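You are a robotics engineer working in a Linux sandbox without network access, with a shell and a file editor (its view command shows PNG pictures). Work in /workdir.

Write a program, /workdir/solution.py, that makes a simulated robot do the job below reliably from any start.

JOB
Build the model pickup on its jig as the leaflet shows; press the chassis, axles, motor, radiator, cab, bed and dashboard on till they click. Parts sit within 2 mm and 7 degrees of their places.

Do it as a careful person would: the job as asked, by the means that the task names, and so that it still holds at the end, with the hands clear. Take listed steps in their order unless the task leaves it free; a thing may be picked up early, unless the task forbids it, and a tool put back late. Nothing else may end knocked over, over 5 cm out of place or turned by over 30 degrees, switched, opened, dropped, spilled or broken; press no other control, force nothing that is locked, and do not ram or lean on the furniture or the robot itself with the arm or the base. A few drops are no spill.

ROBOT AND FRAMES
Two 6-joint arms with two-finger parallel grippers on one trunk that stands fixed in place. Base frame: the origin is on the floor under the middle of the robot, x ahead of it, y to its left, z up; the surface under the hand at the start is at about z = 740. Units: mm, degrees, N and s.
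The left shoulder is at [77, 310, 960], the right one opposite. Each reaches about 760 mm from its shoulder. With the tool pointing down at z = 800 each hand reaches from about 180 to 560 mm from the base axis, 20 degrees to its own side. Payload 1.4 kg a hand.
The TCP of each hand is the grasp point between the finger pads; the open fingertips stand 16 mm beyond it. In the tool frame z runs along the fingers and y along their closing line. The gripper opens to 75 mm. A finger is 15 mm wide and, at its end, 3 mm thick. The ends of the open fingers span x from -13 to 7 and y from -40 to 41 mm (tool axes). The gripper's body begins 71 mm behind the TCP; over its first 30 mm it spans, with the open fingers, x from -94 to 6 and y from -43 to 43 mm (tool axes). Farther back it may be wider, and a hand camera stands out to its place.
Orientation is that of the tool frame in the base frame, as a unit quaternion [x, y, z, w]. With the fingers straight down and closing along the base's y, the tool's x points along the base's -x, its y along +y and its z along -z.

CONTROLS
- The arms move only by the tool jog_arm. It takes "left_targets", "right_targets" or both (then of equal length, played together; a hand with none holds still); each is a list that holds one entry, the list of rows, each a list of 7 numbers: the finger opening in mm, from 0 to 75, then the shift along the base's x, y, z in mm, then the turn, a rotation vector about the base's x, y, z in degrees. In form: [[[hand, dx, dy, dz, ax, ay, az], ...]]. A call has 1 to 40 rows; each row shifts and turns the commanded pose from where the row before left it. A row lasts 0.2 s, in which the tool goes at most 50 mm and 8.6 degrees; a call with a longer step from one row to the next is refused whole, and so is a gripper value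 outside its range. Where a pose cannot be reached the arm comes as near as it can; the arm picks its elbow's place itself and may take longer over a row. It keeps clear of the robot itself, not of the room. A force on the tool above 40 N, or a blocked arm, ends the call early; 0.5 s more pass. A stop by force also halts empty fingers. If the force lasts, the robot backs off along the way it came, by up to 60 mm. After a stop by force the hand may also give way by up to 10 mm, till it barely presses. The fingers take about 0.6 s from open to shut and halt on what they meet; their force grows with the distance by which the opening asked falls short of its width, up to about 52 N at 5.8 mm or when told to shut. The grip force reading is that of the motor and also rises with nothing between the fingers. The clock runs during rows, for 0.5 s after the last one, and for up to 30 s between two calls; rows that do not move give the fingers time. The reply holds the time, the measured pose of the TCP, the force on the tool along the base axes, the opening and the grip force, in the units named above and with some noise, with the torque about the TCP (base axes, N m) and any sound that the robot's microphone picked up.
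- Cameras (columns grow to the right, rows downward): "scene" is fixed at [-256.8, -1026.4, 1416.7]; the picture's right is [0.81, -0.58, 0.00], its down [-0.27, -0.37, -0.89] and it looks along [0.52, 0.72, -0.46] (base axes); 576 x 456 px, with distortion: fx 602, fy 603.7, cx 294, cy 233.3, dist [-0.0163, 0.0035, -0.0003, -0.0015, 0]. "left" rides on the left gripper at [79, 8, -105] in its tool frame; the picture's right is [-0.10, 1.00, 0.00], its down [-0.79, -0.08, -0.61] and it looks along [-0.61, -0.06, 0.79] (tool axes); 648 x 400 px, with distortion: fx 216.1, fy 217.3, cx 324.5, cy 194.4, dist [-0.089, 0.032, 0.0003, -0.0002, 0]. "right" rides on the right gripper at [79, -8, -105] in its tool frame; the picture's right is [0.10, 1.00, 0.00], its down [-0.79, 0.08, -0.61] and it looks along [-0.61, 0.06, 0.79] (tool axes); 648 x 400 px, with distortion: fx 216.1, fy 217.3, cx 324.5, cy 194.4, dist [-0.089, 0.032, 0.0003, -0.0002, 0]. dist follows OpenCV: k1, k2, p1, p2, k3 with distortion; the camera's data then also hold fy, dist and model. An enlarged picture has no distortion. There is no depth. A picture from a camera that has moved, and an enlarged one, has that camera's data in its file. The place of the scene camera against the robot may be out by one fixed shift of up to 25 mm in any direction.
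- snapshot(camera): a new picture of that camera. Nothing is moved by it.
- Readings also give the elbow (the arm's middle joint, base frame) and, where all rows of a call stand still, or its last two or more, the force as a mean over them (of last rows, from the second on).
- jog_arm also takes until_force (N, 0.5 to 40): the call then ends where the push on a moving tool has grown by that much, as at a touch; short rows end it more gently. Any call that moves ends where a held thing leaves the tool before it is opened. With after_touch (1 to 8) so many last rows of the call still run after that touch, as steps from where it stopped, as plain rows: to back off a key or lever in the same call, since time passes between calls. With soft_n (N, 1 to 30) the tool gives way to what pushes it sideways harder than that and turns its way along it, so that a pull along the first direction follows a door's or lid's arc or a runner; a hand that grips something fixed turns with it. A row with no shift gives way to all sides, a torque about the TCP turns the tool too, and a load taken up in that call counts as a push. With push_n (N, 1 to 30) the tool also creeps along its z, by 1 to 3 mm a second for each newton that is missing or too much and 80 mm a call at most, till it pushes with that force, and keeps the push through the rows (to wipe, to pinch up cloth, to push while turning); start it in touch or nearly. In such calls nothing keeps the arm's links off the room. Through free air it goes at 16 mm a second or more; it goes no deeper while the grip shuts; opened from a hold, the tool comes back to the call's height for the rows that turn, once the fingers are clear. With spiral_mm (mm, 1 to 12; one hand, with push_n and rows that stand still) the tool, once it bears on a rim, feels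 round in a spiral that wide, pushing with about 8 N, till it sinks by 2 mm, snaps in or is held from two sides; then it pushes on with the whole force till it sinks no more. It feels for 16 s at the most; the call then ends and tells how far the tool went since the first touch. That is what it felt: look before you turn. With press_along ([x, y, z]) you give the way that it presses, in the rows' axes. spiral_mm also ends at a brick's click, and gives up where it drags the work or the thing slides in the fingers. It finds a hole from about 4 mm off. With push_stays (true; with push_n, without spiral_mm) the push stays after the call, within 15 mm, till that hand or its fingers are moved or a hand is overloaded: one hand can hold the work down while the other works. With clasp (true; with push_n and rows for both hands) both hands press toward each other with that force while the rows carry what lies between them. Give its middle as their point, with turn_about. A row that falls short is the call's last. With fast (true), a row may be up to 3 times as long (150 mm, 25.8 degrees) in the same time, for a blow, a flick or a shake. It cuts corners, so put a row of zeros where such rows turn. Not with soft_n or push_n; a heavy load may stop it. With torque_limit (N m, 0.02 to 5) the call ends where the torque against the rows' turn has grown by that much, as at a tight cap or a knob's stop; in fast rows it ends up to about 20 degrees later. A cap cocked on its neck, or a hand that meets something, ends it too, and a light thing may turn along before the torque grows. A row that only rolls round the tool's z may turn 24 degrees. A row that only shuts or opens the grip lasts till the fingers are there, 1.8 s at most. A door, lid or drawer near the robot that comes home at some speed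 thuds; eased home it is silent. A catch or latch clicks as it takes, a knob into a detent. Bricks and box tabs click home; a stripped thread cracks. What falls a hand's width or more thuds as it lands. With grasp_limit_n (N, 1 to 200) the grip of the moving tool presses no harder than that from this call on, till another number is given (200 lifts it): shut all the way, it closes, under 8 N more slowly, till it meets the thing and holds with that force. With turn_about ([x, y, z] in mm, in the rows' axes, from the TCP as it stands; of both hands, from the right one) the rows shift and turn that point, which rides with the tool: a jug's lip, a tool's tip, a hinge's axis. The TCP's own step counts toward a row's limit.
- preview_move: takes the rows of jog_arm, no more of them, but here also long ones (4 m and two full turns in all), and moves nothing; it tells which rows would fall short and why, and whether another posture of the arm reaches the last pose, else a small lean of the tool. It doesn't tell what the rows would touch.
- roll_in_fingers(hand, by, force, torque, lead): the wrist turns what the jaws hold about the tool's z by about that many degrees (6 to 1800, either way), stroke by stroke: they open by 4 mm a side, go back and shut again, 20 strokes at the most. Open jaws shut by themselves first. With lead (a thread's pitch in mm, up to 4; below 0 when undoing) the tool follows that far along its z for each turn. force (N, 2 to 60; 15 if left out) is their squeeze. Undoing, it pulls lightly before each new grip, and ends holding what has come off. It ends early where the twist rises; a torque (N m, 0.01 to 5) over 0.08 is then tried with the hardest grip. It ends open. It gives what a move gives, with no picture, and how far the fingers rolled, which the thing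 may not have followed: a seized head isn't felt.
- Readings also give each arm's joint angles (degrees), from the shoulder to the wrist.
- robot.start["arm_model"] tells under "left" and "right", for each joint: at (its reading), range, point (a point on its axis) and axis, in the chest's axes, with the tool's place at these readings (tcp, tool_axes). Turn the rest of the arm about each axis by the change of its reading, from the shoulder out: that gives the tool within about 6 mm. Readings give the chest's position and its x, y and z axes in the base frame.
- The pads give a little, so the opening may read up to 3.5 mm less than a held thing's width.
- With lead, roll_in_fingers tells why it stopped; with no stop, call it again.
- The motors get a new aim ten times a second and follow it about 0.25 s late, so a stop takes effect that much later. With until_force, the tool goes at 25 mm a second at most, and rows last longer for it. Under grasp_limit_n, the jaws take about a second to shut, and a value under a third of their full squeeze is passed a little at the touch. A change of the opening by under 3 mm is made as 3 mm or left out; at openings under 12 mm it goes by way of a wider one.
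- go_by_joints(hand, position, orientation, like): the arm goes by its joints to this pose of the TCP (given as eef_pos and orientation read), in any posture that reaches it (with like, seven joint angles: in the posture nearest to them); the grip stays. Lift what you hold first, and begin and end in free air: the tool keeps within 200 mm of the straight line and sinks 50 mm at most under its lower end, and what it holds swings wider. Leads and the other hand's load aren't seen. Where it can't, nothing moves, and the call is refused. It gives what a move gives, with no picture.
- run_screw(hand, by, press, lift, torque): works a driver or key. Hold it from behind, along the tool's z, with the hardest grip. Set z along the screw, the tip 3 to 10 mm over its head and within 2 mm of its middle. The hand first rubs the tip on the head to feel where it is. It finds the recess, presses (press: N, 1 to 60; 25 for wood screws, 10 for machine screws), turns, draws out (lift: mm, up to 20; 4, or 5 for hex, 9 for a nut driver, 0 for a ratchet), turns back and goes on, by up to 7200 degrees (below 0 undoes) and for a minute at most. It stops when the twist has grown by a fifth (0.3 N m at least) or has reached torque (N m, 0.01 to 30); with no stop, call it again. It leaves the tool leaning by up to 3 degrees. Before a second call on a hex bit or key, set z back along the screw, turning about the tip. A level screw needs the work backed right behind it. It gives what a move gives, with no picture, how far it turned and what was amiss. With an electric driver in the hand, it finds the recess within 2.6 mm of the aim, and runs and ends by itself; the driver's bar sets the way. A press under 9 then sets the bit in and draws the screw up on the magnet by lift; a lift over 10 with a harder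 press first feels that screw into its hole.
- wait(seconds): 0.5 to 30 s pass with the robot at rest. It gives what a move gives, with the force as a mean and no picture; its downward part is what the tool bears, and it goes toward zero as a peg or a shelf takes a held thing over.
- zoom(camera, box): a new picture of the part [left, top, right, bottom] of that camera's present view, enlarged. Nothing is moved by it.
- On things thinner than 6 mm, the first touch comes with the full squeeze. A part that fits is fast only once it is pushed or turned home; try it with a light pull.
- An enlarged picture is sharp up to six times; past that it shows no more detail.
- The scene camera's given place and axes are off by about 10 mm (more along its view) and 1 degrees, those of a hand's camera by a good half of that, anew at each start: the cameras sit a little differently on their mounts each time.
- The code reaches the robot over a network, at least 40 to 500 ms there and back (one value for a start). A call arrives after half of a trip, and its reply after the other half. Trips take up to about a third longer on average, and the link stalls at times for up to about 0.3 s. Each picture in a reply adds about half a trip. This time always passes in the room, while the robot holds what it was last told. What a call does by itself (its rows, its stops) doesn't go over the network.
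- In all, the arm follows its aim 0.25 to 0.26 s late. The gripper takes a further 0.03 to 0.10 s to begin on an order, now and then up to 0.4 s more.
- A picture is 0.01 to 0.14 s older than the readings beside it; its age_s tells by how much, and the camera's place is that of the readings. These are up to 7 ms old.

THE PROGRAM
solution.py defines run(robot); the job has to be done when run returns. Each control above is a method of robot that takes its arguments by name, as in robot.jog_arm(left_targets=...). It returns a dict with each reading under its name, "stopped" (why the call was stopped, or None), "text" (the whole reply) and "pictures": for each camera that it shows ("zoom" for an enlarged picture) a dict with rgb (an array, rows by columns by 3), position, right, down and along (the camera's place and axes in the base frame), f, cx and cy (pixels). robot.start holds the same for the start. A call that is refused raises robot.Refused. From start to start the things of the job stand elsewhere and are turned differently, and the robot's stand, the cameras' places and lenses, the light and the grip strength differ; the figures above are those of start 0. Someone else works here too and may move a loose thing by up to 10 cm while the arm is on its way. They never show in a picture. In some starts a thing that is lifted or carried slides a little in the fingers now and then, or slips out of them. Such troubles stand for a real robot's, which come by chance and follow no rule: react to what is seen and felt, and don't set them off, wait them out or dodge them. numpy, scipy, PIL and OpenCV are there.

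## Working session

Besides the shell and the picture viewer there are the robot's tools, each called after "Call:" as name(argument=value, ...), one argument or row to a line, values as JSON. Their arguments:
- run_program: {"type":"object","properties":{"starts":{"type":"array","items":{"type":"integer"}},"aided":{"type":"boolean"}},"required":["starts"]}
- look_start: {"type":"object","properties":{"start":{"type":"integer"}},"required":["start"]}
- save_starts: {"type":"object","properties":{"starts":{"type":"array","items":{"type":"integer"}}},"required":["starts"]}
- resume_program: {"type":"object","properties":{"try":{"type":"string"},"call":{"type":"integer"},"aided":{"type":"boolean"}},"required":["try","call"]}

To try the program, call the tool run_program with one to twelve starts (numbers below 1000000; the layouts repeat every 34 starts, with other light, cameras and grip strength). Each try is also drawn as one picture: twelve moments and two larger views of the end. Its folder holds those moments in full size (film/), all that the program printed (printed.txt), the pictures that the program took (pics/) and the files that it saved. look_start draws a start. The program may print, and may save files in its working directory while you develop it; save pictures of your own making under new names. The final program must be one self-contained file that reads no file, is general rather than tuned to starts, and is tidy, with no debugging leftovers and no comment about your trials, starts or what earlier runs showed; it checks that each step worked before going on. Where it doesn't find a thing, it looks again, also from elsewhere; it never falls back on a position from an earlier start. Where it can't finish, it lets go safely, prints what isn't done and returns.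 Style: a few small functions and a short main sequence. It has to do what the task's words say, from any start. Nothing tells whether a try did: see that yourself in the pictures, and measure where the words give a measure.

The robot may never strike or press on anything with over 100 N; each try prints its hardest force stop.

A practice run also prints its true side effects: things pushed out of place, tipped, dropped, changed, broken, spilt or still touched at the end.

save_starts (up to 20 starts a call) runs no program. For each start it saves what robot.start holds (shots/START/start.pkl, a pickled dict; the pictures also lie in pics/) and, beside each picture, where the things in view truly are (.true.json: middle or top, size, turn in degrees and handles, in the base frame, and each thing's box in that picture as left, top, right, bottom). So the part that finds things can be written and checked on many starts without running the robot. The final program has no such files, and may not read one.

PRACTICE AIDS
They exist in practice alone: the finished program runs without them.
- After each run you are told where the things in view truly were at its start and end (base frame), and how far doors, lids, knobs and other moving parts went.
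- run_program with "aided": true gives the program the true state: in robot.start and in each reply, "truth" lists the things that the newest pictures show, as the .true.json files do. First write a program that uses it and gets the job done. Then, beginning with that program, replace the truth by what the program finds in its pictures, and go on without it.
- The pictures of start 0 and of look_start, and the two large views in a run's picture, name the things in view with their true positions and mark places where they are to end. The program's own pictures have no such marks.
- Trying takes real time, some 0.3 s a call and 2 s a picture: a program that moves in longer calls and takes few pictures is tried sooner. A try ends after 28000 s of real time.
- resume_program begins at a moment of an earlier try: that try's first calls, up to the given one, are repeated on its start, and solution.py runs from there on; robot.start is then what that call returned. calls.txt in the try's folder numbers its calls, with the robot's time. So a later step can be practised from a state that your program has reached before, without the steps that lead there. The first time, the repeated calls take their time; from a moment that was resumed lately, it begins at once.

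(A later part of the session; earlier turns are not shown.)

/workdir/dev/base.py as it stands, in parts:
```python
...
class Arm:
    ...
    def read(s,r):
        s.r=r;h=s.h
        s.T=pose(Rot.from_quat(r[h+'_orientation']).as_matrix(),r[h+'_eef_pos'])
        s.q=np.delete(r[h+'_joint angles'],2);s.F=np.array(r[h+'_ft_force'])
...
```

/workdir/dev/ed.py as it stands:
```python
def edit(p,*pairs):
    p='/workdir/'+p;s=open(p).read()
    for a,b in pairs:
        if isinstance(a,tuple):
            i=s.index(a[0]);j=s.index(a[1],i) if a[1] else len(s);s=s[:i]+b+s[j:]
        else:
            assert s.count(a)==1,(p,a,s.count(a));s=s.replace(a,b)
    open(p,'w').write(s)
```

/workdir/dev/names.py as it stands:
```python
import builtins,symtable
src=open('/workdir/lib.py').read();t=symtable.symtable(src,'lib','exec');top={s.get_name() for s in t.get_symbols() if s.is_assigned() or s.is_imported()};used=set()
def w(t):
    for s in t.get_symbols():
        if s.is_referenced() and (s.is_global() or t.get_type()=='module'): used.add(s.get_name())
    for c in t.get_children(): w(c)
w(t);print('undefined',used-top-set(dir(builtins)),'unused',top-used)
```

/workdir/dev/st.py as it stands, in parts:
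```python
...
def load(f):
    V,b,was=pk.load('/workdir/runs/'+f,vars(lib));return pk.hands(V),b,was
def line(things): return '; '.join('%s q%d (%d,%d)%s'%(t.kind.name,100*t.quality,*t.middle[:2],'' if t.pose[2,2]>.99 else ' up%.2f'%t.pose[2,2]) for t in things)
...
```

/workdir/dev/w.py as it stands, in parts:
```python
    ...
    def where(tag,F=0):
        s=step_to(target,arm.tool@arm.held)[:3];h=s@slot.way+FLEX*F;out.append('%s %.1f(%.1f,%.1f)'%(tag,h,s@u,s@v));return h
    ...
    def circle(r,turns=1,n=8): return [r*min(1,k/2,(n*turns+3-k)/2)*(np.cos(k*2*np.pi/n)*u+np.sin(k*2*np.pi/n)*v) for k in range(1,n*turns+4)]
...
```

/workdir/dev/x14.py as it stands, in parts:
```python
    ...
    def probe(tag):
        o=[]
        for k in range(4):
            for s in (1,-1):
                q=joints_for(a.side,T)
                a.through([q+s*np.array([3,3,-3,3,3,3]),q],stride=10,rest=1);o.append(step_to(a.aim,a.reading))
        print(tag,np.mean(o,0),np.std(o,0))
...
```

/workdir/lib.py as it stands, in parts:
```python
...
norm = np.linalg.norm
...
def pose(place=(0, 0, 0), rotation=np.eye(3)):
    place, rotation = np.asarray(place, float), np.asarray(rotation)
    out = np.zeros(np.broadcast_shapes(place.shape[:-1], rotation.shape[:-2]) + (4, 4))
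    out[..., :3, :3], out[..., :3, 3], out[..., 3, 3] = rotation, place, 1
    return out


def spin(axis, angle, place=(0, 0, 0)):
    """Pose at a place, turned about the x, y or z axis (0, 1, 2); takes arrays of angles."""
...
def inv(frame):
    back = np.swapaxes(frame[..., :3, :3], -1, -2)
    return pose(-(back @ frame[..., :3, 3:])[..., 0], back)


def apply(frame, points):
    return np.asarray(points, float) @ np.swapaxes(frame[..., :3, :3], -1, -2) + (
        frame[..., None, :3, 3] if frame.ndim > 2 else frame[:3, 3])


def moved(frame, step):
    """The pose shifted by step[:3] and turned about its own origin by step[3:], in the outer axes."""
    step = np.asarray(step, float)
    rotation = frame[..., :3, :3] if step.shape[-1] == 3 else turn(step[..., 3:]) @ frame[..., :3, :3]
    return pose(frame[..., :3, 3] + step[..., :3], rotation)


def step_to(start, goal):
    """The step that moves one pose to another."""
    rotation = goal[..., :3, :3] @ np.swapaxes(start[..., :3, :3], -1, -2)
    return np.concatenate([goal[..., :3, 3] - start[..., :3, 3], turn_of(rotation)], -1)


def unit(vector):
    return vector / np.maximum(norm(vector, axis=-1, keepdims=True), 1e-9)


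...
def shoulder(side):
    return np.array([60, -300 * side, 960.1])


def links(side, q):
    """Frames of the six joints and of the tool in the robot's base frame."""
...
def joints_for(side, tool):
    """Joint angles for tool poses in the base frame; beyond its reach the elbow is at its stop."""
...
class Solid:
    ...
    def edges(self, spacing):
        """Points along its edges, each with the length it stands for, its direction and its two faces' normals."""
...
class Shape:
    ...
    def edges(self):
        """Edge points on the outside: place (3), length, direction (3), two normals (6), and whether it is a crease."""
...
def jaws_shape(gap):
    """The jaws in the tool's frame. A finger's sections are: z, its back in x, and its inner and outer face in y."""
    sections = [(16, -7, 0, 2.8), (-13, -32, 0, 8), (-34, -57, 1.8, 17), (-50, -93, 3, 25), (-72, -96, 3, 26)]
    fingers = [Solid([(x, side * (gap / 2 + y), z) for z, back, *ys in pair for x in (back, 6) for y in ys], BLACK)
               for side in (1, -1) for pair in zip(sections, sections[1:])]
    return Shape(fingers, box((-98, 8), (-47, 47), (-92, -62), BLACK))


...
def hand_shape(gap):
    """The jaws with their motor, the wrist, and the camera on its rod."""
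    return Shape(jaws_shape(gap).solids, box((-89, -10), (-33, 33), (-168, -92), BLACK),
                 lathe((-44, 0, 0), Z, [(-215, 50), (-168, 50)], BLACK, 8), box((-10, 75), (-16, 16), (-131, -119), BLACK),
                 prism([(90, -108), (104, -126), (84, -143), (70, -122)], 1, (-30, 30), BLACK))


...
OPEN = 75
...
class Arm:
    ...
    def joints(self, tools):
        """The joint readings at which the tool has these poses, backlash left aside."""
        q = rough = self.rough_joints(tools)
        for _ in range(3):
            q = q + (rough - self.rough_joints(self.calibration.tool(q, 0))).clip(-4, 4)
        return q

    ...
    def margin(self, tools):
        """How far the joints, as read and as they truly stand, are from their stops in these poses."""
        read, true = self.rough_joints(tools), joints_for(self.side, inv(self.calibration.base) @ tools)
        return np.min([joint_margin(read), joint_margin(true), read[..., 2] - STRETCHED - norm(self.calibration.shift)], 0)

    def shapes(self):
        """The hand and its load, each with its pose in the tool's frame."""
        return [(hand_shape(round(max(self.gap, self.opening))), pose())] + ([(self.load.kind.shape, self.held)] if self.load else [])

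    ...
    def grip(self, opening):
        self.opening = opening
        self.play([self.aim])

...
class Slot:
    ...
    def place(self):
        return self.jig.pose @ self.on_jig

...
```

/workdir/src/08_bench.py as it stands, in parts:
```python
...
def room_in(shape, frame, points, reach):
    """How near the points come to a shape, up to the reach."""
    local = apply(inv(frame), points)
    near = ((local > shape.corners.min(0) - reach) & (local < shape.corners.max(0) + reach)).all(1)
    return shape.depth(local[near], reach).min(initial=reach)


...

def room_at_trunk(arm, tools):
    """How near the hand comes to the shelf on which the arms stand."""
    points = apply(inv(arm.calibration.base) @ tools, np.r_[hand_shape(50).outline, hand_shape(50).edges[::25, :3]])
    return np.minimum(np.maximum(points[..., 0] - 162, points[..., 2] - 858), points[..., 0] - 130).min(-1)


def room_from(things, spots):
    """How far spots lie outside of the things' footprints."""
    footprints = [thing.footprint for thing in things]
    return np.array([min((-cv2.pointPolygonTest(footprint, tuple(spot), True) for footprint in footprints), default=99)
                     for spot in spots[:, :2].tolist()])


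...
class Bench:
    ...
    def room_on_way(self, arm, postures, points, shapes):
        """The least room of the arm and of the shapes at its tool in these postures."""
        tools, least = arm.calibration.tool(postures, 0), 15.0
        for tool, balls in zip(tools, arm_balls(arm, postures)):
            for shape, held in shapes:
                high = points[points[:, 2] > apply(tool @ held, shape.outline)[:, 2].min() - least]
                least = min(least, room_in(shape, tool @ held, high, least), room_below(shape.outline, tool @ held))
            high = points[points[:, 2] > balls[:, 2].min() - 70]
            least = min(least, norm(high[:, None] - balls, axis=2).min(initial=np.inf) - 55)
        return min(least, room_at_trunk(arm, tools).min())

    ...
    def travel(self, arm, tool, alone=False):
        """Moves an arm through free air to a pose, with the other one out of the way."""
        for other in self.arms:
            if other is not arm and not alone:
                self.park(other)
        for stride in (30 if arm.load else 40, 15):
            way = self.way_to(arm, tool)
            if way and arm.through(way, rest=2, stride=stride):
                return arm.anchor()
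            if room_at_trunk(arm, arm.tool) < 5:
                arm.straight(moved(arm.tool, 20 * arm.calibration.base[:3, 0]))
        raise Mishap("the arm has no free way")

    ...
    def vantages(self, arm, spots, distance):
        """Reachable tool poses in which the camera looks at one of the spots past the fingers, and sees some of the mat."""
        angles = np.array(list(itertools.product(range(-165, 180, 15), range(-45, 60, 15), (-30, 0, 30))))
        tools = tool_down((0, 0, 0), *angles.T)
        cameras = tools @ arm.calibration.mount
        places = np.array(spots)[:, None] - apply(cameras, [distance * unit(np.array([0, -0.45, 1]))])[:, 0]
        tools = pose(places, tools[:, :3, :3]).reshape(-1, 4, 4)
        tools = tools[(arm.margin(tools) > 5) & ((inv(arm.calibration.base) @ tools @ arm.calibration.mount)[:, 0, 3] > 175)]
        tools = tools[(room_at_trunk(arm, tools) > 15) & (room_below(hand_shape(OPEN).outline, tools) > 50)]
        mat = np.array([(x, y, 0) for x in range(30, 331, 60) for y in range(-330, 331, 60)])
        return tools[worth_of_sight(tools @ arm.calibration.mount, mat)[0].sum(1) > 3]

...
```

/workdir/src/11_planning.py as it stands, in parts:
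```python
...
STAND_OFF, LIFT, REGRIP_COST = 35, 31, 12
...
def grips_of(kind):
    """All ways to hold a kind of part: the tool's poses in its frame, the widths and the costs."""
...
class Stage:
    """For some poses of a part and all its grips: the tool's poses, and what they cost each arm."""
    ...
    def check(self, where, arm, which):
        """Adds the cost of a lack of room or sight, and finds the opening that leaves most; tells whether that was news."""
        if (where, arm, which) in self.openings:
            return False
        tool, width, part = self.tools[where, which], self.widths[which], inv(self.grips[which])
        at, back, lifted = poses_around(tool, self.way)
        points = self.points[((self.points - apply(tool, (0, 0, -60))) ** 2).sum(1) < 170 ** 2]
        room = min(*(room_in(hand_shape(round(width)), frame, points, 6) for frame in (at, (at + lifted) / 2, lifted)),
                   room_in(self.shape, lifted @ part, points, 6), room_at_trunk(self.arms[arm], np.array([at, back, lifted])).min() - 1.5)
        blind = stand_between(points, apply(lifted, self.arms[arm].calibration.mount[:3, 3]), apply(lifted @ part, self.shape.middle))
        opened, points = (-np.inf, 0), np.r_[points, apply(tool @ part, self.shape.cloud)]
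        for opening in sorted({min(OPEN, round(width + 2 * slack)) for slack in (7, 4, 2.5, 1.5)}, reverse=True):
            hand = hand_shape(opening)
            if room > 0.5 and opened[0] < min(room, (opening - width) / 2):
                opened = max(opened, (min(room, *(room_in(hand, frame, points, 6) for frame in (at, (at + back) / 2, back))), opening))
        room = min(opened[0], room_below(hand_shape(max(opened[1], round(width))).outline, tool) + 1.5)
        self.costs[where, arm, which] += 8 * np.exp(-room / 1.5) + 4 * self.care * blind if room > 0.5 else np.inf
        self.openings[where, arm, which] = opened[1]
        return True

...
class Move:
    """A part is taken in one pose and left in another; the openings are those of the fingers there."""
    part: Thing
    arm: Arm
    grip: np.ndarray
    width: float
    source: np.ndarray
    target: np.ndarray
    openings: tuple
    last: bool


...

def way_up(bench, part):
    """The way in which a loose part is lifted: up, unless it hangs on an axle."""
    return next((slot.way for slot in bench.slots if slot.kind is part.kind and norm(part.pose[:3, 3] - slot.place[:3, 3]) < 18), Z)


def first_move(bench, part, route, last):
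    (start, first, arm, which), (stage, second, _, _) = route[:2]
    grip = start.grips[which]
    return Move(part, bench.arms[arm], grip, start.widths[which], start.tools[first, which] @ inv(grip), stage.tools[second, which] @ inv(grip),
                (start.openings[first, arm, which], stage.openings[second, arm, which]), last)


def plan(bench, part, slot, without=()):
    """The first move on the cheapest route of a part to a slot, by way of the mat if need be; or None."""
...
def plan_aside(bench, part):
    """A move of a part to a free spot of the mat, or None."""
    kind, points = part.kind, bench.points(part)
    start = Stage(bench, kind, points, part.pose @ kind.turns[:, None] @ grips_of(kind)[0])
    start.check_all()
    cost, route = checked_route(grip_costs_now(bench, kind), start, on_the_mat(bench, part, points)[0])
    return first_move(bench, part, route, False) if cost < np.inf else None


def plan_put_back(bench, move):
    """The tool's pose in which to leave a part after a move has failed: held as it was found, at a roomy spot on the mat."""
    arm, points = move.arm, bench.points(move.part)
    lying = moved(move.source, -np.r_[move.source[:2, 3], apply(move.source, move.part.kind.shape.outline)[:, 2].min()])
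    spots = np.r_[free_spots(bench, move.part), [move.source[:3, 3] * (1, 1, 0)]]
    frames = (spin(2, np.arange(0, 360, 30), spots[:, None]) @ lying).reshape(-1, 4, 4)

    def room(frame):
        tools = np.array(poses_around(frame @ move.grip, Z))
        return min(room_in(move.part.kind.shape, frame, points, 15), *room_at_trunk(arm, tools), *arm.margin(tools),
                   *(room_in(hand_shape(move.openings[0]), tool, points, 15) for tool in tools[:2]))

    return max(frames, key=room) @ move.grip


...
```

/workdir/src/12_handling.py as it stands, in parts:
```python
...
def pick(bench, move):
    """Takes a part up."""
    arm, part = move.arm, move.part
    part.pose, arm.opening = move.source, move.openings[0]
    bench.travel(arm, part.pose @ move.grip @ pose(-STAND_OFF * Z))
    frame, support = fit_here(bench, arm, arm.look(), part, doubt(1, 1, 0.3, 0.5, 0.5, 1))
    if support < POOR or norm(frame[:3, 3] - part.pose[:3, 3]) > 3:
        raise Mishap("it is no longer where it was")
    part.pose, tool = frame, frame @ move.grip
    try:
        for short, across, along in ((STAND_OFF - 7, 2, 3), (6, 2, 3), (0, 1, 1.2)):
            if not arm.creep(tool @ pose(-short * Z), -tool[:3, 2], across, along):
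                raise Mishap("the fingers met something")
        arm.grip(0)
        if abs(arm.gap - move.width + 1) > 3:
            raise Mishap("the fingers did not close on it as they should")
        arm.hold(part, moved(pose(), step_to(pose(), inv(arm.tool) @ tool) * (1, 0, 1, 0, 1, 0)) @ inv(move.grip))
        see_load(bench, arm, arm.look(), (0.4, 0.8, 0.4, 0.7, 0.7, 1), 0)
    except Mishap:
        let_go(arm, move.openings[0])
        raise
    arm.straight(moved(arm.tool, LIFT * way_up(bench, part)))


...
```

Call:
run_program(
  starts=[48],
)

```text
start 48: the program ran to its end; ended at 358 s after 1200 calls; force stops 0; side effects: none; picture: runs/048_start48/film.png
truly, at the start (base frame, mm): chrome truck bumper middle [388.0, 418.0, 754.0], turned -84.0 degrees; whitewall wheel middle [334.0, 361.0, 773.0], turned -90.0 degrees; whitewall wheel middle [380.0, 361.0, 773.0], turned -90.0 degrees; chrome truck bumper middle [197.0, 312.0, 754.0], turned 27.0 degrees; whitewall wheel middle [426.0, 361.0, 773.0], turned -90.0 degrees; whitewall wheel middle [472.0, 361.0, 773.0], turned -90.0 degrees; tan bucket seat middle [212.0, -57.0, 763.0], turned -67.0 degrees; tan bucket seat middle [337.0, 124.0, 763.0], turned -32.0 degrees; chrome windshield middle [405.0, -156.0, 761.0], turned 14.0 degrees; chrome roll bar middle [291.0, -239.0, 769.0], turned -36.0 degrees; white fuel tank middle [352.0, -229.0, 760.0], turned -141.0 degrees; black chassis middle [273.0, 60.0, 754.0], turned -90.0 degrees; gray axle middle [495.0, 122.0, 751.0], turned 0.0 degrees; gray axle middle [443.0, 287.0, 751.0], turned -90.0 degrees; yellow truck motor middle [333.0, 255.0, 765.0], turned -90.0 degrees; chrome radiator shell middle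 [221.0, 235.0, 753.0], turned 35.0 degrees
truly, at the end (base frame, mm): chrome truck bumper middle [388.0, 418.0, 754.0], turned -84.0 degrees; whitewall wheel middle [334.0, 361.0, 773.0], turned -90.0 degrees; whitewall wheel middle [380.0, 361.0, 773.0], turned -90.0 degrees; chrome truck bumper middle [197.0, 312.0, 754.0], turned 27.0 degrees; whitewall wheel middle [426.0, 361.0, 773.0], turned -90.0 degrees; whitewall wheel middle [472.0, 361.0, 773.0], turned -90.0 degrees; tan bucket seat middle [212.0, -57.0, 763.0], turned -67.0 degrees; tan bucket seat middle [337.0, 124.0, 763.0], turned -32.0 degrees; chrome windshield middle [405.0, -156.0, 761.0], turned 14.0 degrees; chrome roll bar middle [291.0, -239.0, 769.0], turned -36.0 degrees; white fuel tank middle [352.0, -229.0, 760.0], turned -141.0 degrees; black chassis middle [273.0, 60.0, 754.0], turned -90.0 degrees; gray axle middle [495.0, 122.0, 751.0], turned 0.0 degrees; gray axle middle [443.0, 287.0, 751.0], turned -90.0 degrees; yellow truck motor middle [333.0, 255.0, 765.0], turned -90.0 degrees; chrome radiator shell middle [221.0, 235.0, 753.0], turned 35.0 degrees
right hand would fall short: row 6 (row 6: the arm would meet the robot's body; short by 122.0 mm and 0.0 degrees; no clear posture reaches the last pose from here)
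left hand would fall short: row 6 (row 6: the arm would meet the robot's body; short by 50.0 mm and 0.0 degrees; no clear posture reaches the last pose from here)
left hand would fall short: row 2, 3, 4, 5, 6 (row 2: the arm would meet the other arm; short by 13.0 mm and 1.0 degrees; no clear posture reaches the last pose from here)
```

```bash
cd /workdir && cat > dev/probe2.py <<'EOF'
import sys,re,pickle;sys.path[:0]=['/workdir','/workdir/dev']
from lib import *
np.set_printoptions(precision=1,suppress=True,linewidth=200)
D=[]
for side,A,B,o,t in pickle.load(open('/workdir/runs/048_start48/probe.pkl','rb')):
    m=re.search(r"row 6 \(row 6: the arm would meet the robot's body; short by ([\d.]+) mm and ([\d.]+) deg",t)
    if m and float(m[2])<1:
        way=unit(step_to(B,A)[:3]);T=moved(B,float(m[1])*way)
        if float(m[1])<225: D.append((side,T,o,way[2]>.5))
if __name__=='__main__':
    print(len(D))
    R=[]
    for side,T,o,down in D:
        H=hand_shape(int(o));L=np.r_[H.outline,H.edges[::3,:3]];P=apply(T,L);r=np.maximum(P[:,0]-162,P[:,2]-858);k=r.argmin()
        R.append((r[k],down,o,*L[k],*P[k]))
    R=np.array(R)
    for name,sel in (('side',R[:,1]==0),('down',R[:,1]==1)):
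        r=R[sel];print(name,len(r),np.percentile(r[:,0],(0,5,25,50,75,95,100)))
        for lo,hi in ((-30,20),(-61,-30),(-93,-61),(-150,-93),(-250,-150)):
            for xl,xh in ((-120,-60),(-60,40),(40,120)):
                s=r[(r[:,5]>lo)&(r[:,5]<=hi)&(r[:,3]>xl)&(r[:,3]<=xh)]
                if len(s): print('  z',lo,hi,'x',xl,xh,len(s),np.percentile(s[:,0],(0,10,50,90,100)))
EOF
python dev/probe2.py
```

```text
607
side 497 [-43.9 -19.7  -0.3   6.4  15.3  25.1  61.8]
  z -30 20 x -60 40 78 [-9.1  1.  11.7 24.7 59.7]
  z -61 -30 x -120 -60 25 [-2.  -0.2  3.4 16.3 17.4]
  z -61 -30 x -60 40 51 [-2.3  1.7 10.9 26.2 50.7]
  z -93 -61 x -120 -60 74 [-13.9  -1.5  10.6  16.9  18.7]
  z -93 -61 x -60 40 122 [-1.7  1.7 13.2 18.2 61.8]
  z -150 -93 x -120 -60 2 [-12.6 -12.   -9.6  -7.2  -6.6]
  z -150 -93 x 40 120 144 [-43.9 -22.   -6.   11.4  45.8]
  z -250 -150 x -60 40 1 [6.6 6.6 6.6 6.6 6.6]
down 110 [-7.6 -0.8  1.8  2.5 10.5 28.2 98.6]
  z -30 20 x -60 40 96 [-7.6  0.4  2.4 17.5 98.6]
  z -61 -30 x -120 -60 1 [-0.2 -0.2 -0.2 -0.2 -0.2]
  z -61 -30 x -60 40 7 [ 4.8  8.  14.8 24.  28. ]
  z -93 -61 x -60 40 2 [ 5.9  7.2 12.3 17.3 18.6]
  z -150 -93 x 40 120 4 [ 0.3  0.4  0.8 20.1 28.3]
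```

```bash
cd /workdir && cat > /tmp/p.py <<'EOF'
import sys;sys.path[:0]=['/workdir/dev']
from probe2 import *
im=np.full((900,1000,3),255,np.uint8)
for side,T,o,down in D:
    H=jaws_shape(int(o));L=np.r_[H.outline,H.edges[::3,:3]];P=apply(T,L);r=np.maximum(P[:,0]-162,P[:,2]-858);k=r.argmin()
    C=apply(T,hand_shape(int(o)).outline);rc=np.maximum(C[:,0]-162,C[:,2]-858).min()
    if rc<r[k]-.5 and rc<25: continue
    c=(255,0,0) if down else (0,0,255) if L[k,2]<-55 else (0,160,0)
    cv2.circle(im,(int(500+P[k,1]),int(400-(P[k,0]-130)*3)),2,c,-1)
    cv2.circle(im,(int(100+(P[k,0]-100)*4),int(890-(P[k,2]-730)*2.5)),2,c,-1)
for x in range(140,260,20): cv2.line(im,(0,400-(x-130)*3),(1000,400-(x-130)*3),(200,200,200));cv2.putText(im,str(x),(0,400-(x-130)*3),0,.4,0)
for x in range(100,300,20): cv2.line(im,(100+(x-100)*4,420),(100+(x-100)*4,900),(200,200,200));cv2.putText(im,str(x),(100+(x-100)*4,430),0,.4,0)
for z in range(740,920,20): cv2.line(im,(0,int(890-(z-730)*2.5)),(1000,int(890-(z-730)*2.5)),(200,200,200));cv2.putText(im,str(z),(0,int(890-(z-730)*2.5)),0,.4,0)
cv2.imwrite('/tmp/p.png',im)
EOF
python /tmp/p.py
```

```text
(no output)
```

View /tmp/p.png

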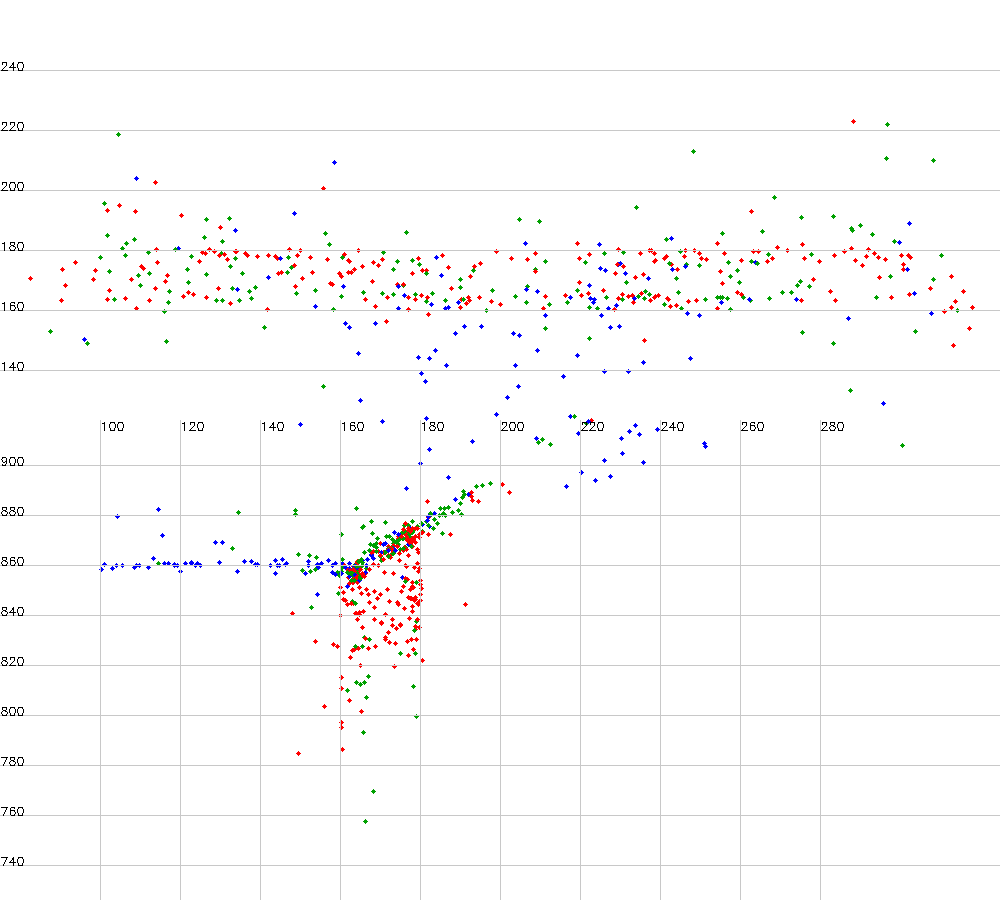

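```bash
cd /workdir && cat > /tmp/p.py <<'EOF'
import sys;sys.path[:0]=['/workdir/dev']
from probe2 import *
im=np.full((640,1100,3),255,np.uint8)
col={0:(255,0,0),20:(0,160,0),45:(0,160,255),75:(0,0,255)}
for side,T,o,down in D:
    if down: continue
    H=jaws_shape(int(o));L=np.r_[H.outline,H.edges[::1,:3]];P=apply(T,L);r=np.where(P[:,2]<860,P[:,0]-162,999);k=r.argmin()
    n=-T[0,:3];az=np.degrees(np.arctan2(n[1],n[0]))
    p=(int(550+az*3),int(400-r[k]*5))
    cv2.circle(im,p,3,col[o],-1 if L[k,2]<-55 else 1)
for v in range(-40,70,10): cv2.line(im,(0,400-v*5),(1100,400-v*5),(200,200,200));cv2.putText(im,str(v),(0,400-v*5),0,.4,0)
for a in range(-180,181,45): cv2.line(im,(550+a*3,0),(550+a*3,640),(200,200,200));cv2.putText(im,str(a),(550+a*3,630),0,.4,0)
cv2.imwrite('/tmp/p.png',im)
EOF
python /tmp/p.py
```

```text
(no output)
```

View /tmp/p.png

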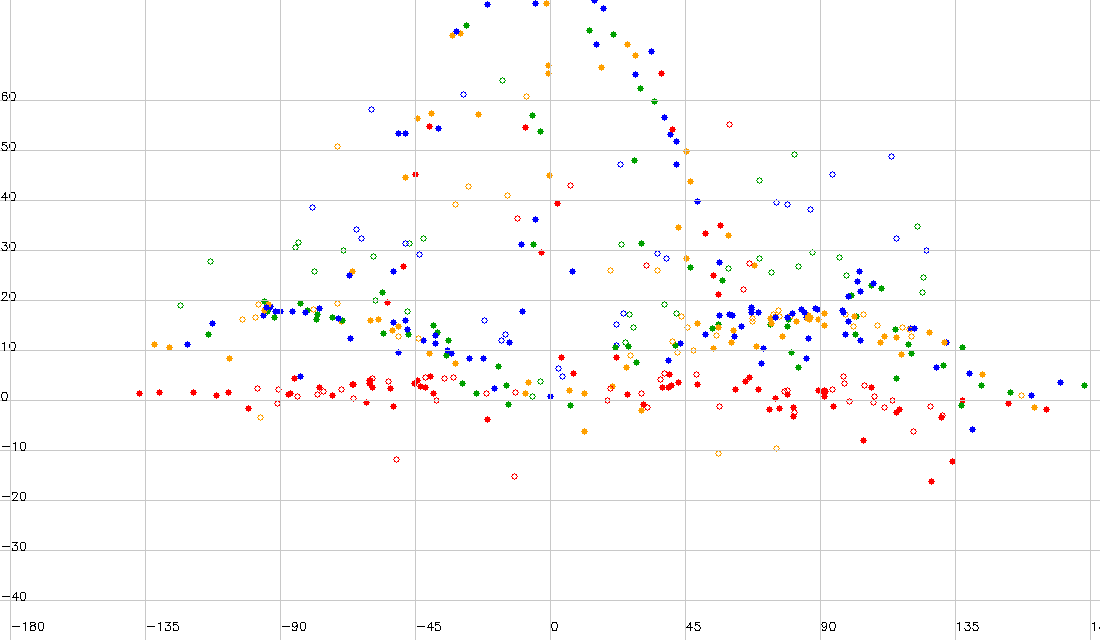

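```bash
cd /workdir && cat > /tmp/p.py <<'EOF'
import sys;sys.path[:0]=['/workdir/dev']
from probe2 import *
def room(T,o):
    H=hand_shape(int(o));L=np.r_[H.outline,H.edges[::2,:3]];P=apply(T,L);r=np.maximum(P[:,0]-162,P[:,2]-860);k=r.argmin();return r[k],L[k]
for s in (48,49,50):
    L=open('/workdir/runs/046_start%d/log.txt'%s).read().splitlines();seen=0
    for l in L:
        m=re.search(r'plan \w+ (right|left) w([\d.]+) o\[(\d+)',l)
        if m: side=1 if m[1]=='right' else -1;o=float(m[2])+int(m[3]);seen=0
        m=re.search(r'aim \[([^\]]+)\] lead \[0\. 0\. 0\. 0',l)
        if m and seen<2:
            seen+=1;T=links(side,np.array(m[1].split(),float))[-1];print(s,side,'opening %d'%o,T[:3,3],'room own %.1f, at 50 %.1f, at 75 %.1f'%(room(T,o)[0],room(T,50)[0],room(T,75)[0]),room(T,75)[1])
R=np.array([(room(T,75)[0],down,*room(T,75)[1]) for side,T,o,down in D])
for name,sel in (('jaws',(R[:,4]>-93)),('camera',(R[:,2]>20)),('other',(R[:,4]<-93)&(R[:,2]<20))): print(name,sel.sum(),np.percentile(R[sel,0],(0,5,25,50,75,90,95,100)))
for (side,T,o,down),r in zip(D,R):
    if r[0]>8: print(side,int(down),T[:3,3],joints_for(side,T),r[0].round(),r[2:])
EOF
python /tmp/p.py | head -70
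```

```text
48 1 opening 36 [215.1 -62.8 805.2] room own 1.0, at 50 -3.0, at 75 -9.5 [-49.   51.6 -27.2]
48 1 opening 36 [212.3 -64.8 806.3] room own 0.7, at 50 -3.6, at 75 -12.1 [-49.   51.6 -27.2]
48 1 opening 36 [214.7 -62.2 806. ] room own 1.0, at 50 -2.9, at 75 -10.2 [-49.   51.6 -27.2]
48 1 opening 36 [213.9 -63.7 805.3] room own 0.6, at 50 -3.4, at 75 -10.7 [-49.   51.6 -27.2]
48 -1 opening 71 [ 222.8 -130.9  787. ] room own 2.0, at 50 9.0, at 75 0.2 [-64.4 -56.1 -37.3]
48 -1 opening 71 [ 223.1 -132.   787. ] room own 1.5, at 50 8.8, at 75 0.0 [-64.4 -56.1 -37.3]
49 1 opening 49 [209.9 252.4 778.2] room own 1.8, at 50 1.8, at 75 -6.2 [-66.5  56.6 -38.2]
49 1 opening 49 [210.  256.2 778.4] room own 1.9, at 50 1.9, at 75 -6.4 [-66.5  56.6 -38.2]
49 1 opening 49 [210.9 251.4 781.4] room own 2.6, at 50 2.2, at 75 -5.6 [-62.3  55.7 -36.4]
49 1 opening 49 [209.7 250.6 781.7] room own 1.5, at 50 1.1, at 75 -6.7 [-62.3  55.7 -36.4]
49 1 opening 49 [212.9 240.5 790. ] room own 2.6, at 50 2.2, at 75 -6.1 [-56.1  54.2 -33.2]
49 1 opening 49 [212.4 242.6 791.5] room own 2.0, at 50 1.6, at 75 -6.6 [-56.1  54.2 -33.2]
49 1 opening 49 [212.  241.1 790.5] room own 1.1, at 50 0.6, at 75 -7.5 [-56.1  54.2 -33.2]
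49 1 opening 49 [212.7 242.9 792.3] room own 1.6, at 50 1.2, at 75 -6.3 [-56.1  54.2 -33.2]
50 1 opening 71 [ 210.2 -141.4  813.4] room own 1.6, at 50 11.1, at 75 0.5 [  6.  62. -49.]
50 1 opening 71 [ 211.8 -140.5  801.1] room own 2.2, at 50 11.8, at 75 0.4 [  6.   62.5 -50. ]
50 1 opening 67 [ 226.6 -228.4  807.6] room own 5.3, at 50 13.1, at 75 1.3 [  6.   62.8 -56.1]
50 1 opening 67 [ 224.1 -227.9  804.1] room own 2.4, at 50 10.1, at 75 -1.3 [  6.   62.8 -56.1]
50 -1 opening 67 [ 217.1 -201.9  827. ] room own 2.3, at 50 7.3, at 75 -1.0 [  6. -57. -39.]
50 -1 opening 67 [ 223.1 -201.1  801.1] room own 3.2, at 50 11.7, at 75 -0.7 [  6.  -63.3 -68.3]
50 1 opening 25 [206.7 268.3 792.2] room own 2.6, at 50 -5.1, at 75 -13.9 [-52.5  52.9 -30.2]
jaws 474 [-14.4  -2.9  -0.    1.2   2.8   5.4  18.9  96.6]
camera 132 [-43.9 -28.2 -16.7  -7.5  -1.8   4.1  15.9  43.7]
other 1 [-13.8 -13.8 -13.8 -13.8 -13.8 -13.8 -13.8 -13.8]
1 0 [ 210.  -395.6  853.9] [ -9.4 -23.4 155.7  31.4 122.2  29.9] 11.0 [  6.  -44.4  -7. ]
-1 0 [167.  217.2 899.7] [ 39.9 -30.1 143.7  67.  106.6  92. ] 23.0 [ 6.  40.3 16. ]
1 1 [ 213.2 -179.1  919. ] [ 77.7 -33.5 153.9  41.6 149.   55.1] 26.0 [ 104.   30. -126.]
1 1 [ 159.4 -171.4  974. ] [ 98.7 -31.9 138.4  77.5 118.5 -81.6] 97.0 [-7.  40.3 16. ]
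1 0 [ 254.  -372.3  837.3] [-23.7 -30.4 165.2   9.6  83.6  -8.8] 12.0 [  90.   -26.4 -108. ]
1 0 [ 209.  -347.7  797.2] [-15.9   2.1 149.3  28.4  90.   -6.5] 30.0 [  6.  -63.5 -72. ]
1 1 [ 180.8 -304.1  957. ] [ -1.8 -40.1 135.1  69.6  92.3   8.2] 80.0 [ 6.  40.3 16. ]
1 0 [ 206.  -311.8  855.6] [ -7.4 -34.1 156.7  39.9  80.4 -28.3] 14.0 [  6.   48.6 -20.4]
1 0 [ 202.  -199.6  866.1] [ 33.2 -11.7 141.1  45.2  91.3  13. ] 18.0 [ 6.  44.9 -9.4]
-1 0 [229.  291.3 818.5] [  3.1 -14.3 155.6  25.1  87.5 -10.3] 29.0 [  6.  -63.5 -72. ]
1 1 [ 201.2 -215.   905. ] [ 30.3 -19.3 136.9  55.   90.7   5.2] 28.0 [ 6.  40.3 16. ]
1 0 [ 135.  -190.8  897.1] [ 40.6 -27.3 143.9  62.5  91.7  62.2] 21.0 [ 6.  40.3 16. ]
1 0 [ 237.  -334.2  824.3] [-10.8 -14.2 153.9  25.3  94.1  15.1] 27.0 [  6.  -63.1 -63.4]
-1 0 [189.  231.6 795.9] [ 22.5   6.1 147.3  32.2  88.7  13.3] 13.0 [  6.  -40.3  16. ]
1 0 [ 224.  -353.3  829.4] [-16.4 -20.7 156.9  26.5  97.6  23.1] 9.0 [  6. -59. -43.]
1 0 [ 204.  -316.2  767.5] [ -6.2   9.2 152.7  19.6  90.   -0.6] 18.0 [  90.   -26.4 -108. ]
-1 0 [237.  416.8 879.4] [-13.6 -32.6 157.8  21.3 114.1  -5.6] 44.0 [  90.7  -30.  -108.9]
1 0 [ 217.  -152.   891.6] [ 40.1 -60.8 170.9  13.6  85.   -3.3] 14.0 [ 104.  -30. -126.]
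1 0 [136.   81.4 890.5] [ 95.   13.7 122.4  14.6 142.   54.6] 10.0 [ 104.  -30. -126.]
1 0 [ 218.  -346.6  805.9] [  2.1  -2.6 152.9  25.2 111.3  11.3] 24.0 [  90.7   30.  -108.9]
1 0 [ 201.  -253.3  764.9] [ 19.1   8.2 154.3  16.5  89.9  -2.9] 8.0 [  6.   63.5 -72. ]
-1 0 [193.  313.4 894.7] [-40.7 -23.2 146.6  62.9  76.9  64.1] 18.0 [-7.  40.3 16. ]
1 1 [ 193.2 -386.4  957. ] [-35.8 -41.1 137.1  59.1  84.  -12.7] 80.0 [ 6.  40.3 16. ]
1 0 [ 142.  -415.3  897.6] [-90.7 -34.2 150.9  64.4  46.1 -91.7] 22.0 [ 6.  40.3 16. ]
-1 0 [234.  270.6 836.4] [ 17.5 -31.3 162.4  24.1 106.9  34.5] 21.0 [  6.   62.8 -56.1]
-1 0 [218.  246.2 787.7] [  4.2  -1.4 156.7  16.1  75.6   1.2] 12.0 [  90.7   30.  -108.9]
-1 0 [237.  401.2 831.8] [-31.8 -25.3 162.4  12.   86.8  -2.5] 15.0 [  6.   62.8 -56.1]
1 0 [ 180.  -370.9  894.1] [-36.4 -31.7 145.9  61.2  70.8 -76.2] 17.0 [ 6.  40.3 16. ]
-1 0 [274.  309.3 878. ] [-11.4 -27.4 151.6  26.9  81.5  11.4] 58.0 [  6.  63. -61.]
-1 0 [238.  349.6 894.8] [-17.5 -29.3 145.9  42.   84.  -14.9] 59.0 [  6.   38.8 -28.2]
-1 0 [157.  231.4 889.4] [ 21.6 -50.6 154.4  57.8  69.6 -46.4] 12.0 [  6.  -40.3  16. ]
-1 0 [215.  159.8 886.5] [ 47.7 -30.2 150.4  31.1 102.5  21.7] 29.0 [  6.  -44.4  -7. ]
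1 0 [ 203.  -344.   792.4] [ -0.7   0.9 153.9  24.2 102.5  -8.4] 26.0 [  8.   47.  -90.8]
-1 0 [185.  351.4 897.2] [ -36.2  -27.2  143.6   69.3   64.7 -103.3] 20.0 [  6.  -40.3  16. ]
-1 1 [167.4 371.6 886. ] [-36.4 -32.  148.   54.7  95.9  31.9] 9.0 [ 6.  40.3 16. ]
-1 0 [241.  393.9 894.5] [-13.5 -51.3 163.   23.9 112.7  21.5] 38.0 [  90.   -26.4 -108. ]
-1 0 [180.  169.  887.5] [ 46.7 -16.4 139.   48.5  91.2   7.7] 11.0 [  6.  -40.3  16. ]
-1 0 [230.  300.4 879.5] [ 24.2 -49.9 162.3  37.4 125.   44.6] 30.0 [  6.   48.6 -20.4]
-1 0 [201.  319.  895.3] [ 28.7 -26.4 148.5  62.  105.  -74.7] 18.0 [ -7.  -40.3  16. ]
1 1 [126.2 196.7 898. ] [82.7 25.9 99.8 11.3 91.2  1.3] 22.0 [ 6.  40.3 16. ]
-1 0 [172.  325.5 883.3] [-48.4 -40.7 154.7  61.   54.1 -59. ] 14.0 [ 6.  37.5 -2.1]
1 0 [ 221.  -249.2  832.4] [ 23.6  -3.9 144.3  38.2 100.4  16.2] 39.0 [  8.   47.  -72.4]
-1 0 [227.  280.  866.6] [ -1.5 -45.1 161.   33.4  75.9 -22.4] 26.0 [  6.  -51.4 -26.6]
1 0 [ 200.  -272.1  782.2] [  7.7   4.7 152.3  24.5  89.7  10.5] 29.0 [  8.  -47.  -63.2]
1 0 [ 193.  -393.6  764.6] [-30.7  10.7 151.2  17.5  89.8 -17.3] 10.0 [  6.  -63.5 -72. ]
-1 0 [201.  311.7 892. ] [-10.6 -28.5 144.8  66.2  99.6 105. ] 15.0 [ 6.  40.3 16. ]
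```

```bash
cd /workdir && cat > /tmp/p.py <<'EOF'
import sys;sys.path[:0]=['/workdir/dev']
from probe2 import *
def room(T,o):
    H=hand_shape(int(o));L=np.r_[H.outline,H.edges[::2,:3]];P=apply(T,L);r=np.maximum(P[:,0]-162,P[:,2]-860);k=r.argmin();return r[k],P,L
out=[];rest=[]
for side,T,o,down in D:
    r,P,L=room(T,75);d=norm(P[:,:2]-shoulder(side)[:2],axis=1);k=d.argmin()
    (out if r>7 else rest).append((r,P[:,0].min()-130,d[k],P[k,2],*L[k],*joints_for(side,T)))
out=np.array(out);rest=np.array(rest)
print(out[np.argsort(-np.minimum(out[:,0],out[:,1]))][:22].round())
print(np.percentile(out[:,2],(0,10,50,90,100)),np.percentile(rest[:,2],(0,1,5,10,50)))
EOF
python /tmp/p.py
```

```text
[[   7.   -5.   70.  952.    6.   64.  -72.    3.  -31.  148.   57.   75.  -67.]
 [  58.  -12.   58.  934.  104.   30. -126.  -11.  -27.  152.   27.   82.   11.]
 [  18.  -18.   69.  955.  -35.  -64.  -72.   29.  -26.  148.   62.  105.  -75.]
 [  15.  -22.   69.  974.  -62.   64.  -72.  -11.  -28.  145.   66.  100.  105.]
 [  49.  -23.   58.  971.  104.   30. -126.   19.  -12.  142.   42.   92.   11.]
 [  18.  -24.   47.  906.  104.  -30. -126.  -23.  -38.  160.   25.  108.   25.]
 [  40.  -25.   53.  902.  104.  -19. -126.  -14.  -47.  162.   18.   97.    6.]
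 [  27.  -26.   44.  918.  104.  -30. -126.  -11.  -14.  154.   25.   94.   15.]
 [  39.  -27.   57.  954.  104.  -30. -126.   24.   -4.  144.   38.  100.   16.]
 [  38.  -27.   43.  899.  104.   30. -126.  -13.  -51.  163.   24.  113.   21.]
 [  32.  -28.   42.  908.  104.   -5. -126.    1.   -5.  155.   22.   90.    1.]
 [  18.  -28.   68.  964.   -3.   64.  -72.  -41.  -23.  147.   63.   77.   64.]
 [  30.  -29.   50.  923.  104.   24. -126.  -16.    2.  149.   28.   90.   -7.]
 [  18.  -29.   44.  896.  104.    0. -126.   -6.    9.  153.   20.   90.   -1.]
 [  24.  -30.   42.  916.  104.  -24. -126.    2.   -3.  153.   25.  111.   11.]
 [  11.  -31.   41.  914.  104.  -30. -126.   -9.  -23.  156.   31.  122.   30.]
 [   9.  -31.   41.  915.  104.  -30. -126.  -16.  -21.  157.   26.   98.   23.]
 [  29.  -32.   38.  911.  104.  -30. -126.    8.    5.  152.   25.   90.   11.]
 [  12.  -33.   41.  890.  104.   14. -126.    4.   -1.  157.   16.   76.    1.]
 [  20.  -33.   72.  975.  -30.  -64.  -72.  -36.  -27.  144.   69.   65. -103.]
 [  22.  -34.   69.  979.  -45.  -64.  -72.   21.  -30.  144.   68.   79.  -99.]
 [  13.  -36.   50.  932.  104.   30. -126.   22.    6.  147.   32.   89.   13.]]
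[  1.6  34.4  50.   70.  338.9] [ 15.2  34.7  51.7  68.  133. ]
```

```bash
cd /workdir && cat > /tmp/e.py <<'EOF'
import sys;sys.path.insert(0,'/workdir/dev')
from ed import edit
edit('src/08_bench.py',
(("def room_at_trunk(arm, tools):","def room_from("),
'''def room_at_shelf(shape, frames):
    """How near a shape, in poses of the base frame, comes to the shoulders and to the shelf on which they stand."""
    x, _, z = np.moveaxis(apply(frames, np.r_[shape.outline, shape.edges[::25, :3]]), -1, 0)
    return np.minimum(np.maximum(x - 162, z - 860), x - 130).min(-1)


def room_at_trunk(arm, tools, shape, held=np.eye(4)):
    """The same for a shape at an arm's tool: truly, and by the readings, with which the robot guards itself."""
    room = room_at_shelf(shape, inv(arm.calibration.base) @ tools @ held)
    return room if (room > 45).all() else np.minimum(room + 3, room_at_shelf(shape, links(arm.side, arm.joints(tools))[-1] @ held) - 4)


'''),
("        return min(least, room_at_trunk(arm, tools).min())","        return min(least, *(room_at_trunk(arm, tools, *shape).min() for shape in shapes))"),
("if room_at_trunk(arm, arm.tool) < 5:","if room_at_trunk(arm, arm.tool, *arm.shapes()[0]) < 5:"),
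("(room_at_trunk(arm, tools) > 15)","(room_at_trunk(arm, tools, hand_shape(OPEN)) > 12)"),
)
edit('src/11_planning.py',
(("        room = min(*(room_in(hand_shape(round(width)), frame","        blind ="),
'''
        def room_on(hand, frame):
            """The hand's room between the part and a pose beside it. The distance from the trunk is less sure."""
            frames = np.array([at, (at + frame) / 2, frame])
            return min(*(room_in(hand, frame, points, 6) for frame in frames), room_at_trunk(self.arms[arm], frames[::2], hand).min() / 3)

        room = min(room_on(hand_shape(round(width)), lifted), room_in(self.shape, lifted @ part, points, 6))
'''),
("""            hand = hand_shape(opening)
            if room > 0.5 and opened[0] < min(room, (opening - width) / 2):
                opened = max(opened, (min(room, *(room_in(hand, frame, points, 6) for frame in (at, (at + back) / 2, back))), opening))
""","""            if room > 0.5 and opened[0] < min(room, (opening - width) / 2):
                opened = max(opened, (min(room, room_on(hand_shape(opening), back)), opening))
"""),
("*room_at_trunk(arm, tools), *arm.margin(tools),\n                   *(room_in(hand_shape(move.openings[0]), tool,","*room_at_trunk(arm, tools, hand), *arm.margin(tools),\n                   *(room_in(hand, tool,"),
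("    arm, points = move.arm, bench.points(move.part)\n","    arm, hand, points = move.arm, hand_shape(move.openings[0]), bench.points(move.part)\n"),
(("def way_up(bench, part):","def first_move("),
'''def way_up(bench, part):
    """The way in which a loose part is lifted: straight up, unless it hangs on an axle or lies under something."""
    shape, points, base = part.kind.shape, bench.points(part), bench.arms[0].calibration.base

    def room(way):
        frames = moved(part.pose, np.r_[[LIFT / 2 * way], LIFT * way + np.outer((0, 15, 30, 50), Z)])
        return min(*(room_in(shape, frame, points, 5) for frame in frames), *room_at_shelf(shape, inv(base) @ frames[1:])) + 4 * way[2]

    ways = [slot.way for slot in bench.slots if slot.kind is part.kind and norm(part.pose[:3, 3] - slot.place[:3, 3]) < 18]
    return ways[0] if ways else max([Z, *(spin(2, range(0, 360, 30))[:, None] @ spin(1, (40, 72)))[..., :3, 2].reshape(-1, 3)], key=room)


'''),
("def first_move(bench, part, route, last):","def first_move(bench, part, route, last):"),
("    openings: tuple\n    last: bool","    openings: tuple\n    way: np.ndarray\n    last: bool"),
("stage.openings[second, arm, which]), last)","stage.openings[second, arm, which]), start.way, last)"),
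("    start = Stage(bench, kind, points, part.pose @ kind.turns[:, None] @ grips_of(kind)[0])\n","    start = Stage(bench, kind, points, part.pose @ kind.turns[:, None] @ grips_of(kind)[0], way=way_up(bench, part))\n"),
)
edit('src/12_handling.py',
("LIFT * way_up(bench, part)","LIFT * move.way"),
("    part.pose, arm.opening = move.source, move.openings[0]\n","    part.pose = move.source\n    arm.grip(move.openings[0])\n"),
)
EOF
python /tmp/e.py && python build.py dev/h.py && python dev/names.py; export OMP_NUM_THREADS=1 OPENBLAS_NUM_THREADS=1; sed -n '/    def check(self/,/return True/p' src/11_planning.py; ls runs/046_start4[89]/s*.pkl runs/046_start50/s*.pkl | xargs -n1 basename | tr '\n' ' '
```

```text
undefined set() unused {'run'}
    def check(self, where, arm, which):
        """Adds the cost of a lack of room or sight, and finds the opening that leaves most; tells whether that was news."""
        if (where, arm, which) in self.openings:
            return False
        tool, width, part = self.tools[where, which], self.widths[which], inv(self.grips[which])
        at, back, lifted = poses_around(tool, self.way)
        points = self.points[((self.points - apply(tool, (0, 0, -60))) ** 2).sum(1) < 170 ** 2]

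        def room_on(hand, frame):
            """The hand's room between the part and a pose beside it. The distance from the trunk is less sure."""
            frames = np.array([at, (at + frame) / 2, frame])
            return min(*(room_in(hand, frame, points, 6) for frame in frames), room_at_trunk(self.arms[arm], frames[::2], hand).min() / 3)

        room = min(room_on(hand_shape(round(width)), lifted), room_in(self.shape, lifted @ part, points, 6))
        blind = stand_between(points, apply(lifted, self.arms[arm].calibration.mount[:3, 3]), apply(lifted @ part, self.shape.middle))
        opened, points = (-np.inf, 0), np.r_[points, apply(tool @ part, self.shape.cloud)]
        for opening in sorted({min(OPEN, round(width + 2 * slack)) for slack in (7, 4, 2.5, 1.5)}, reverse=True):
            if room > 0.5 and opened[0] < min(room, (opening - width) / 2):
                opened = max(opened, (min(room, room_on(hand_shape(opening), back)), opening))
        room = min(opened[0], room_below(hand_shape(max(opened[1], round(width))).outline, tool) + 1.5)
        self.costs[where, arm, which] += 8 * np.exp(-room / 1.5) + 4 * self.care * blind if room > 0.5 else np.inf
        self.openings[where, arm, which] = opened[1]
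        return True
s0186.pkl s0243.pkl s0292.pkl s0355.pkl s0401.pkl s0404.pkl s0452.pkl s0455.pkl s0495.pkl s0498.pkl s0540.pkl s0543.pkl s0586.pkl s0621.pkl s0666.pkl s0714.pkl s0760.pkl s0782.pkl s0816.pkl s0992.pkl s1000.pkl s1068.pkl s1071.pkl s1080.pkl s1118.pkl s1136.pkl s1138.pkl stock001.pkl s0245.pkl s0308.pkl s0354.pkl s0396.pkl s0436.pkl s0439.pkl s0487.pkl s0490.pkl s0526.pkl s0529.pkl s0571.pkl s0574.pkl s0614.pkl s0652.pkl s0705.pkl s0758.pkl stock001.pkl s0214.pkl s0252.pkl s0311.pkl s0354.pkl s0396.pkl s0436.pkl s0439.pkl s0474.pkl s0477.pkl s0522.pkl s0525.pkl s0572.pkl s0577.pkl s0633.pkl s0678.pkl s0773.pkl s0815.pkl s0855.pkl s0899.pkl s0939.pkl s0942.pkl s0971.pkl s1005.pkl s1008.pkl s1028.pkl s1060.pkl s1120.pkl s1141.pkl s1158.pkl s1174.pkl s1213.pkl s1234.pkl s1267.pkl s1330.pkl s1364.pkl s1400.pkl s1425.pkl s1462.pkl s1465.pkl s1504.pkl s1507.pkl stock001.pkl stock072.pkl 
```

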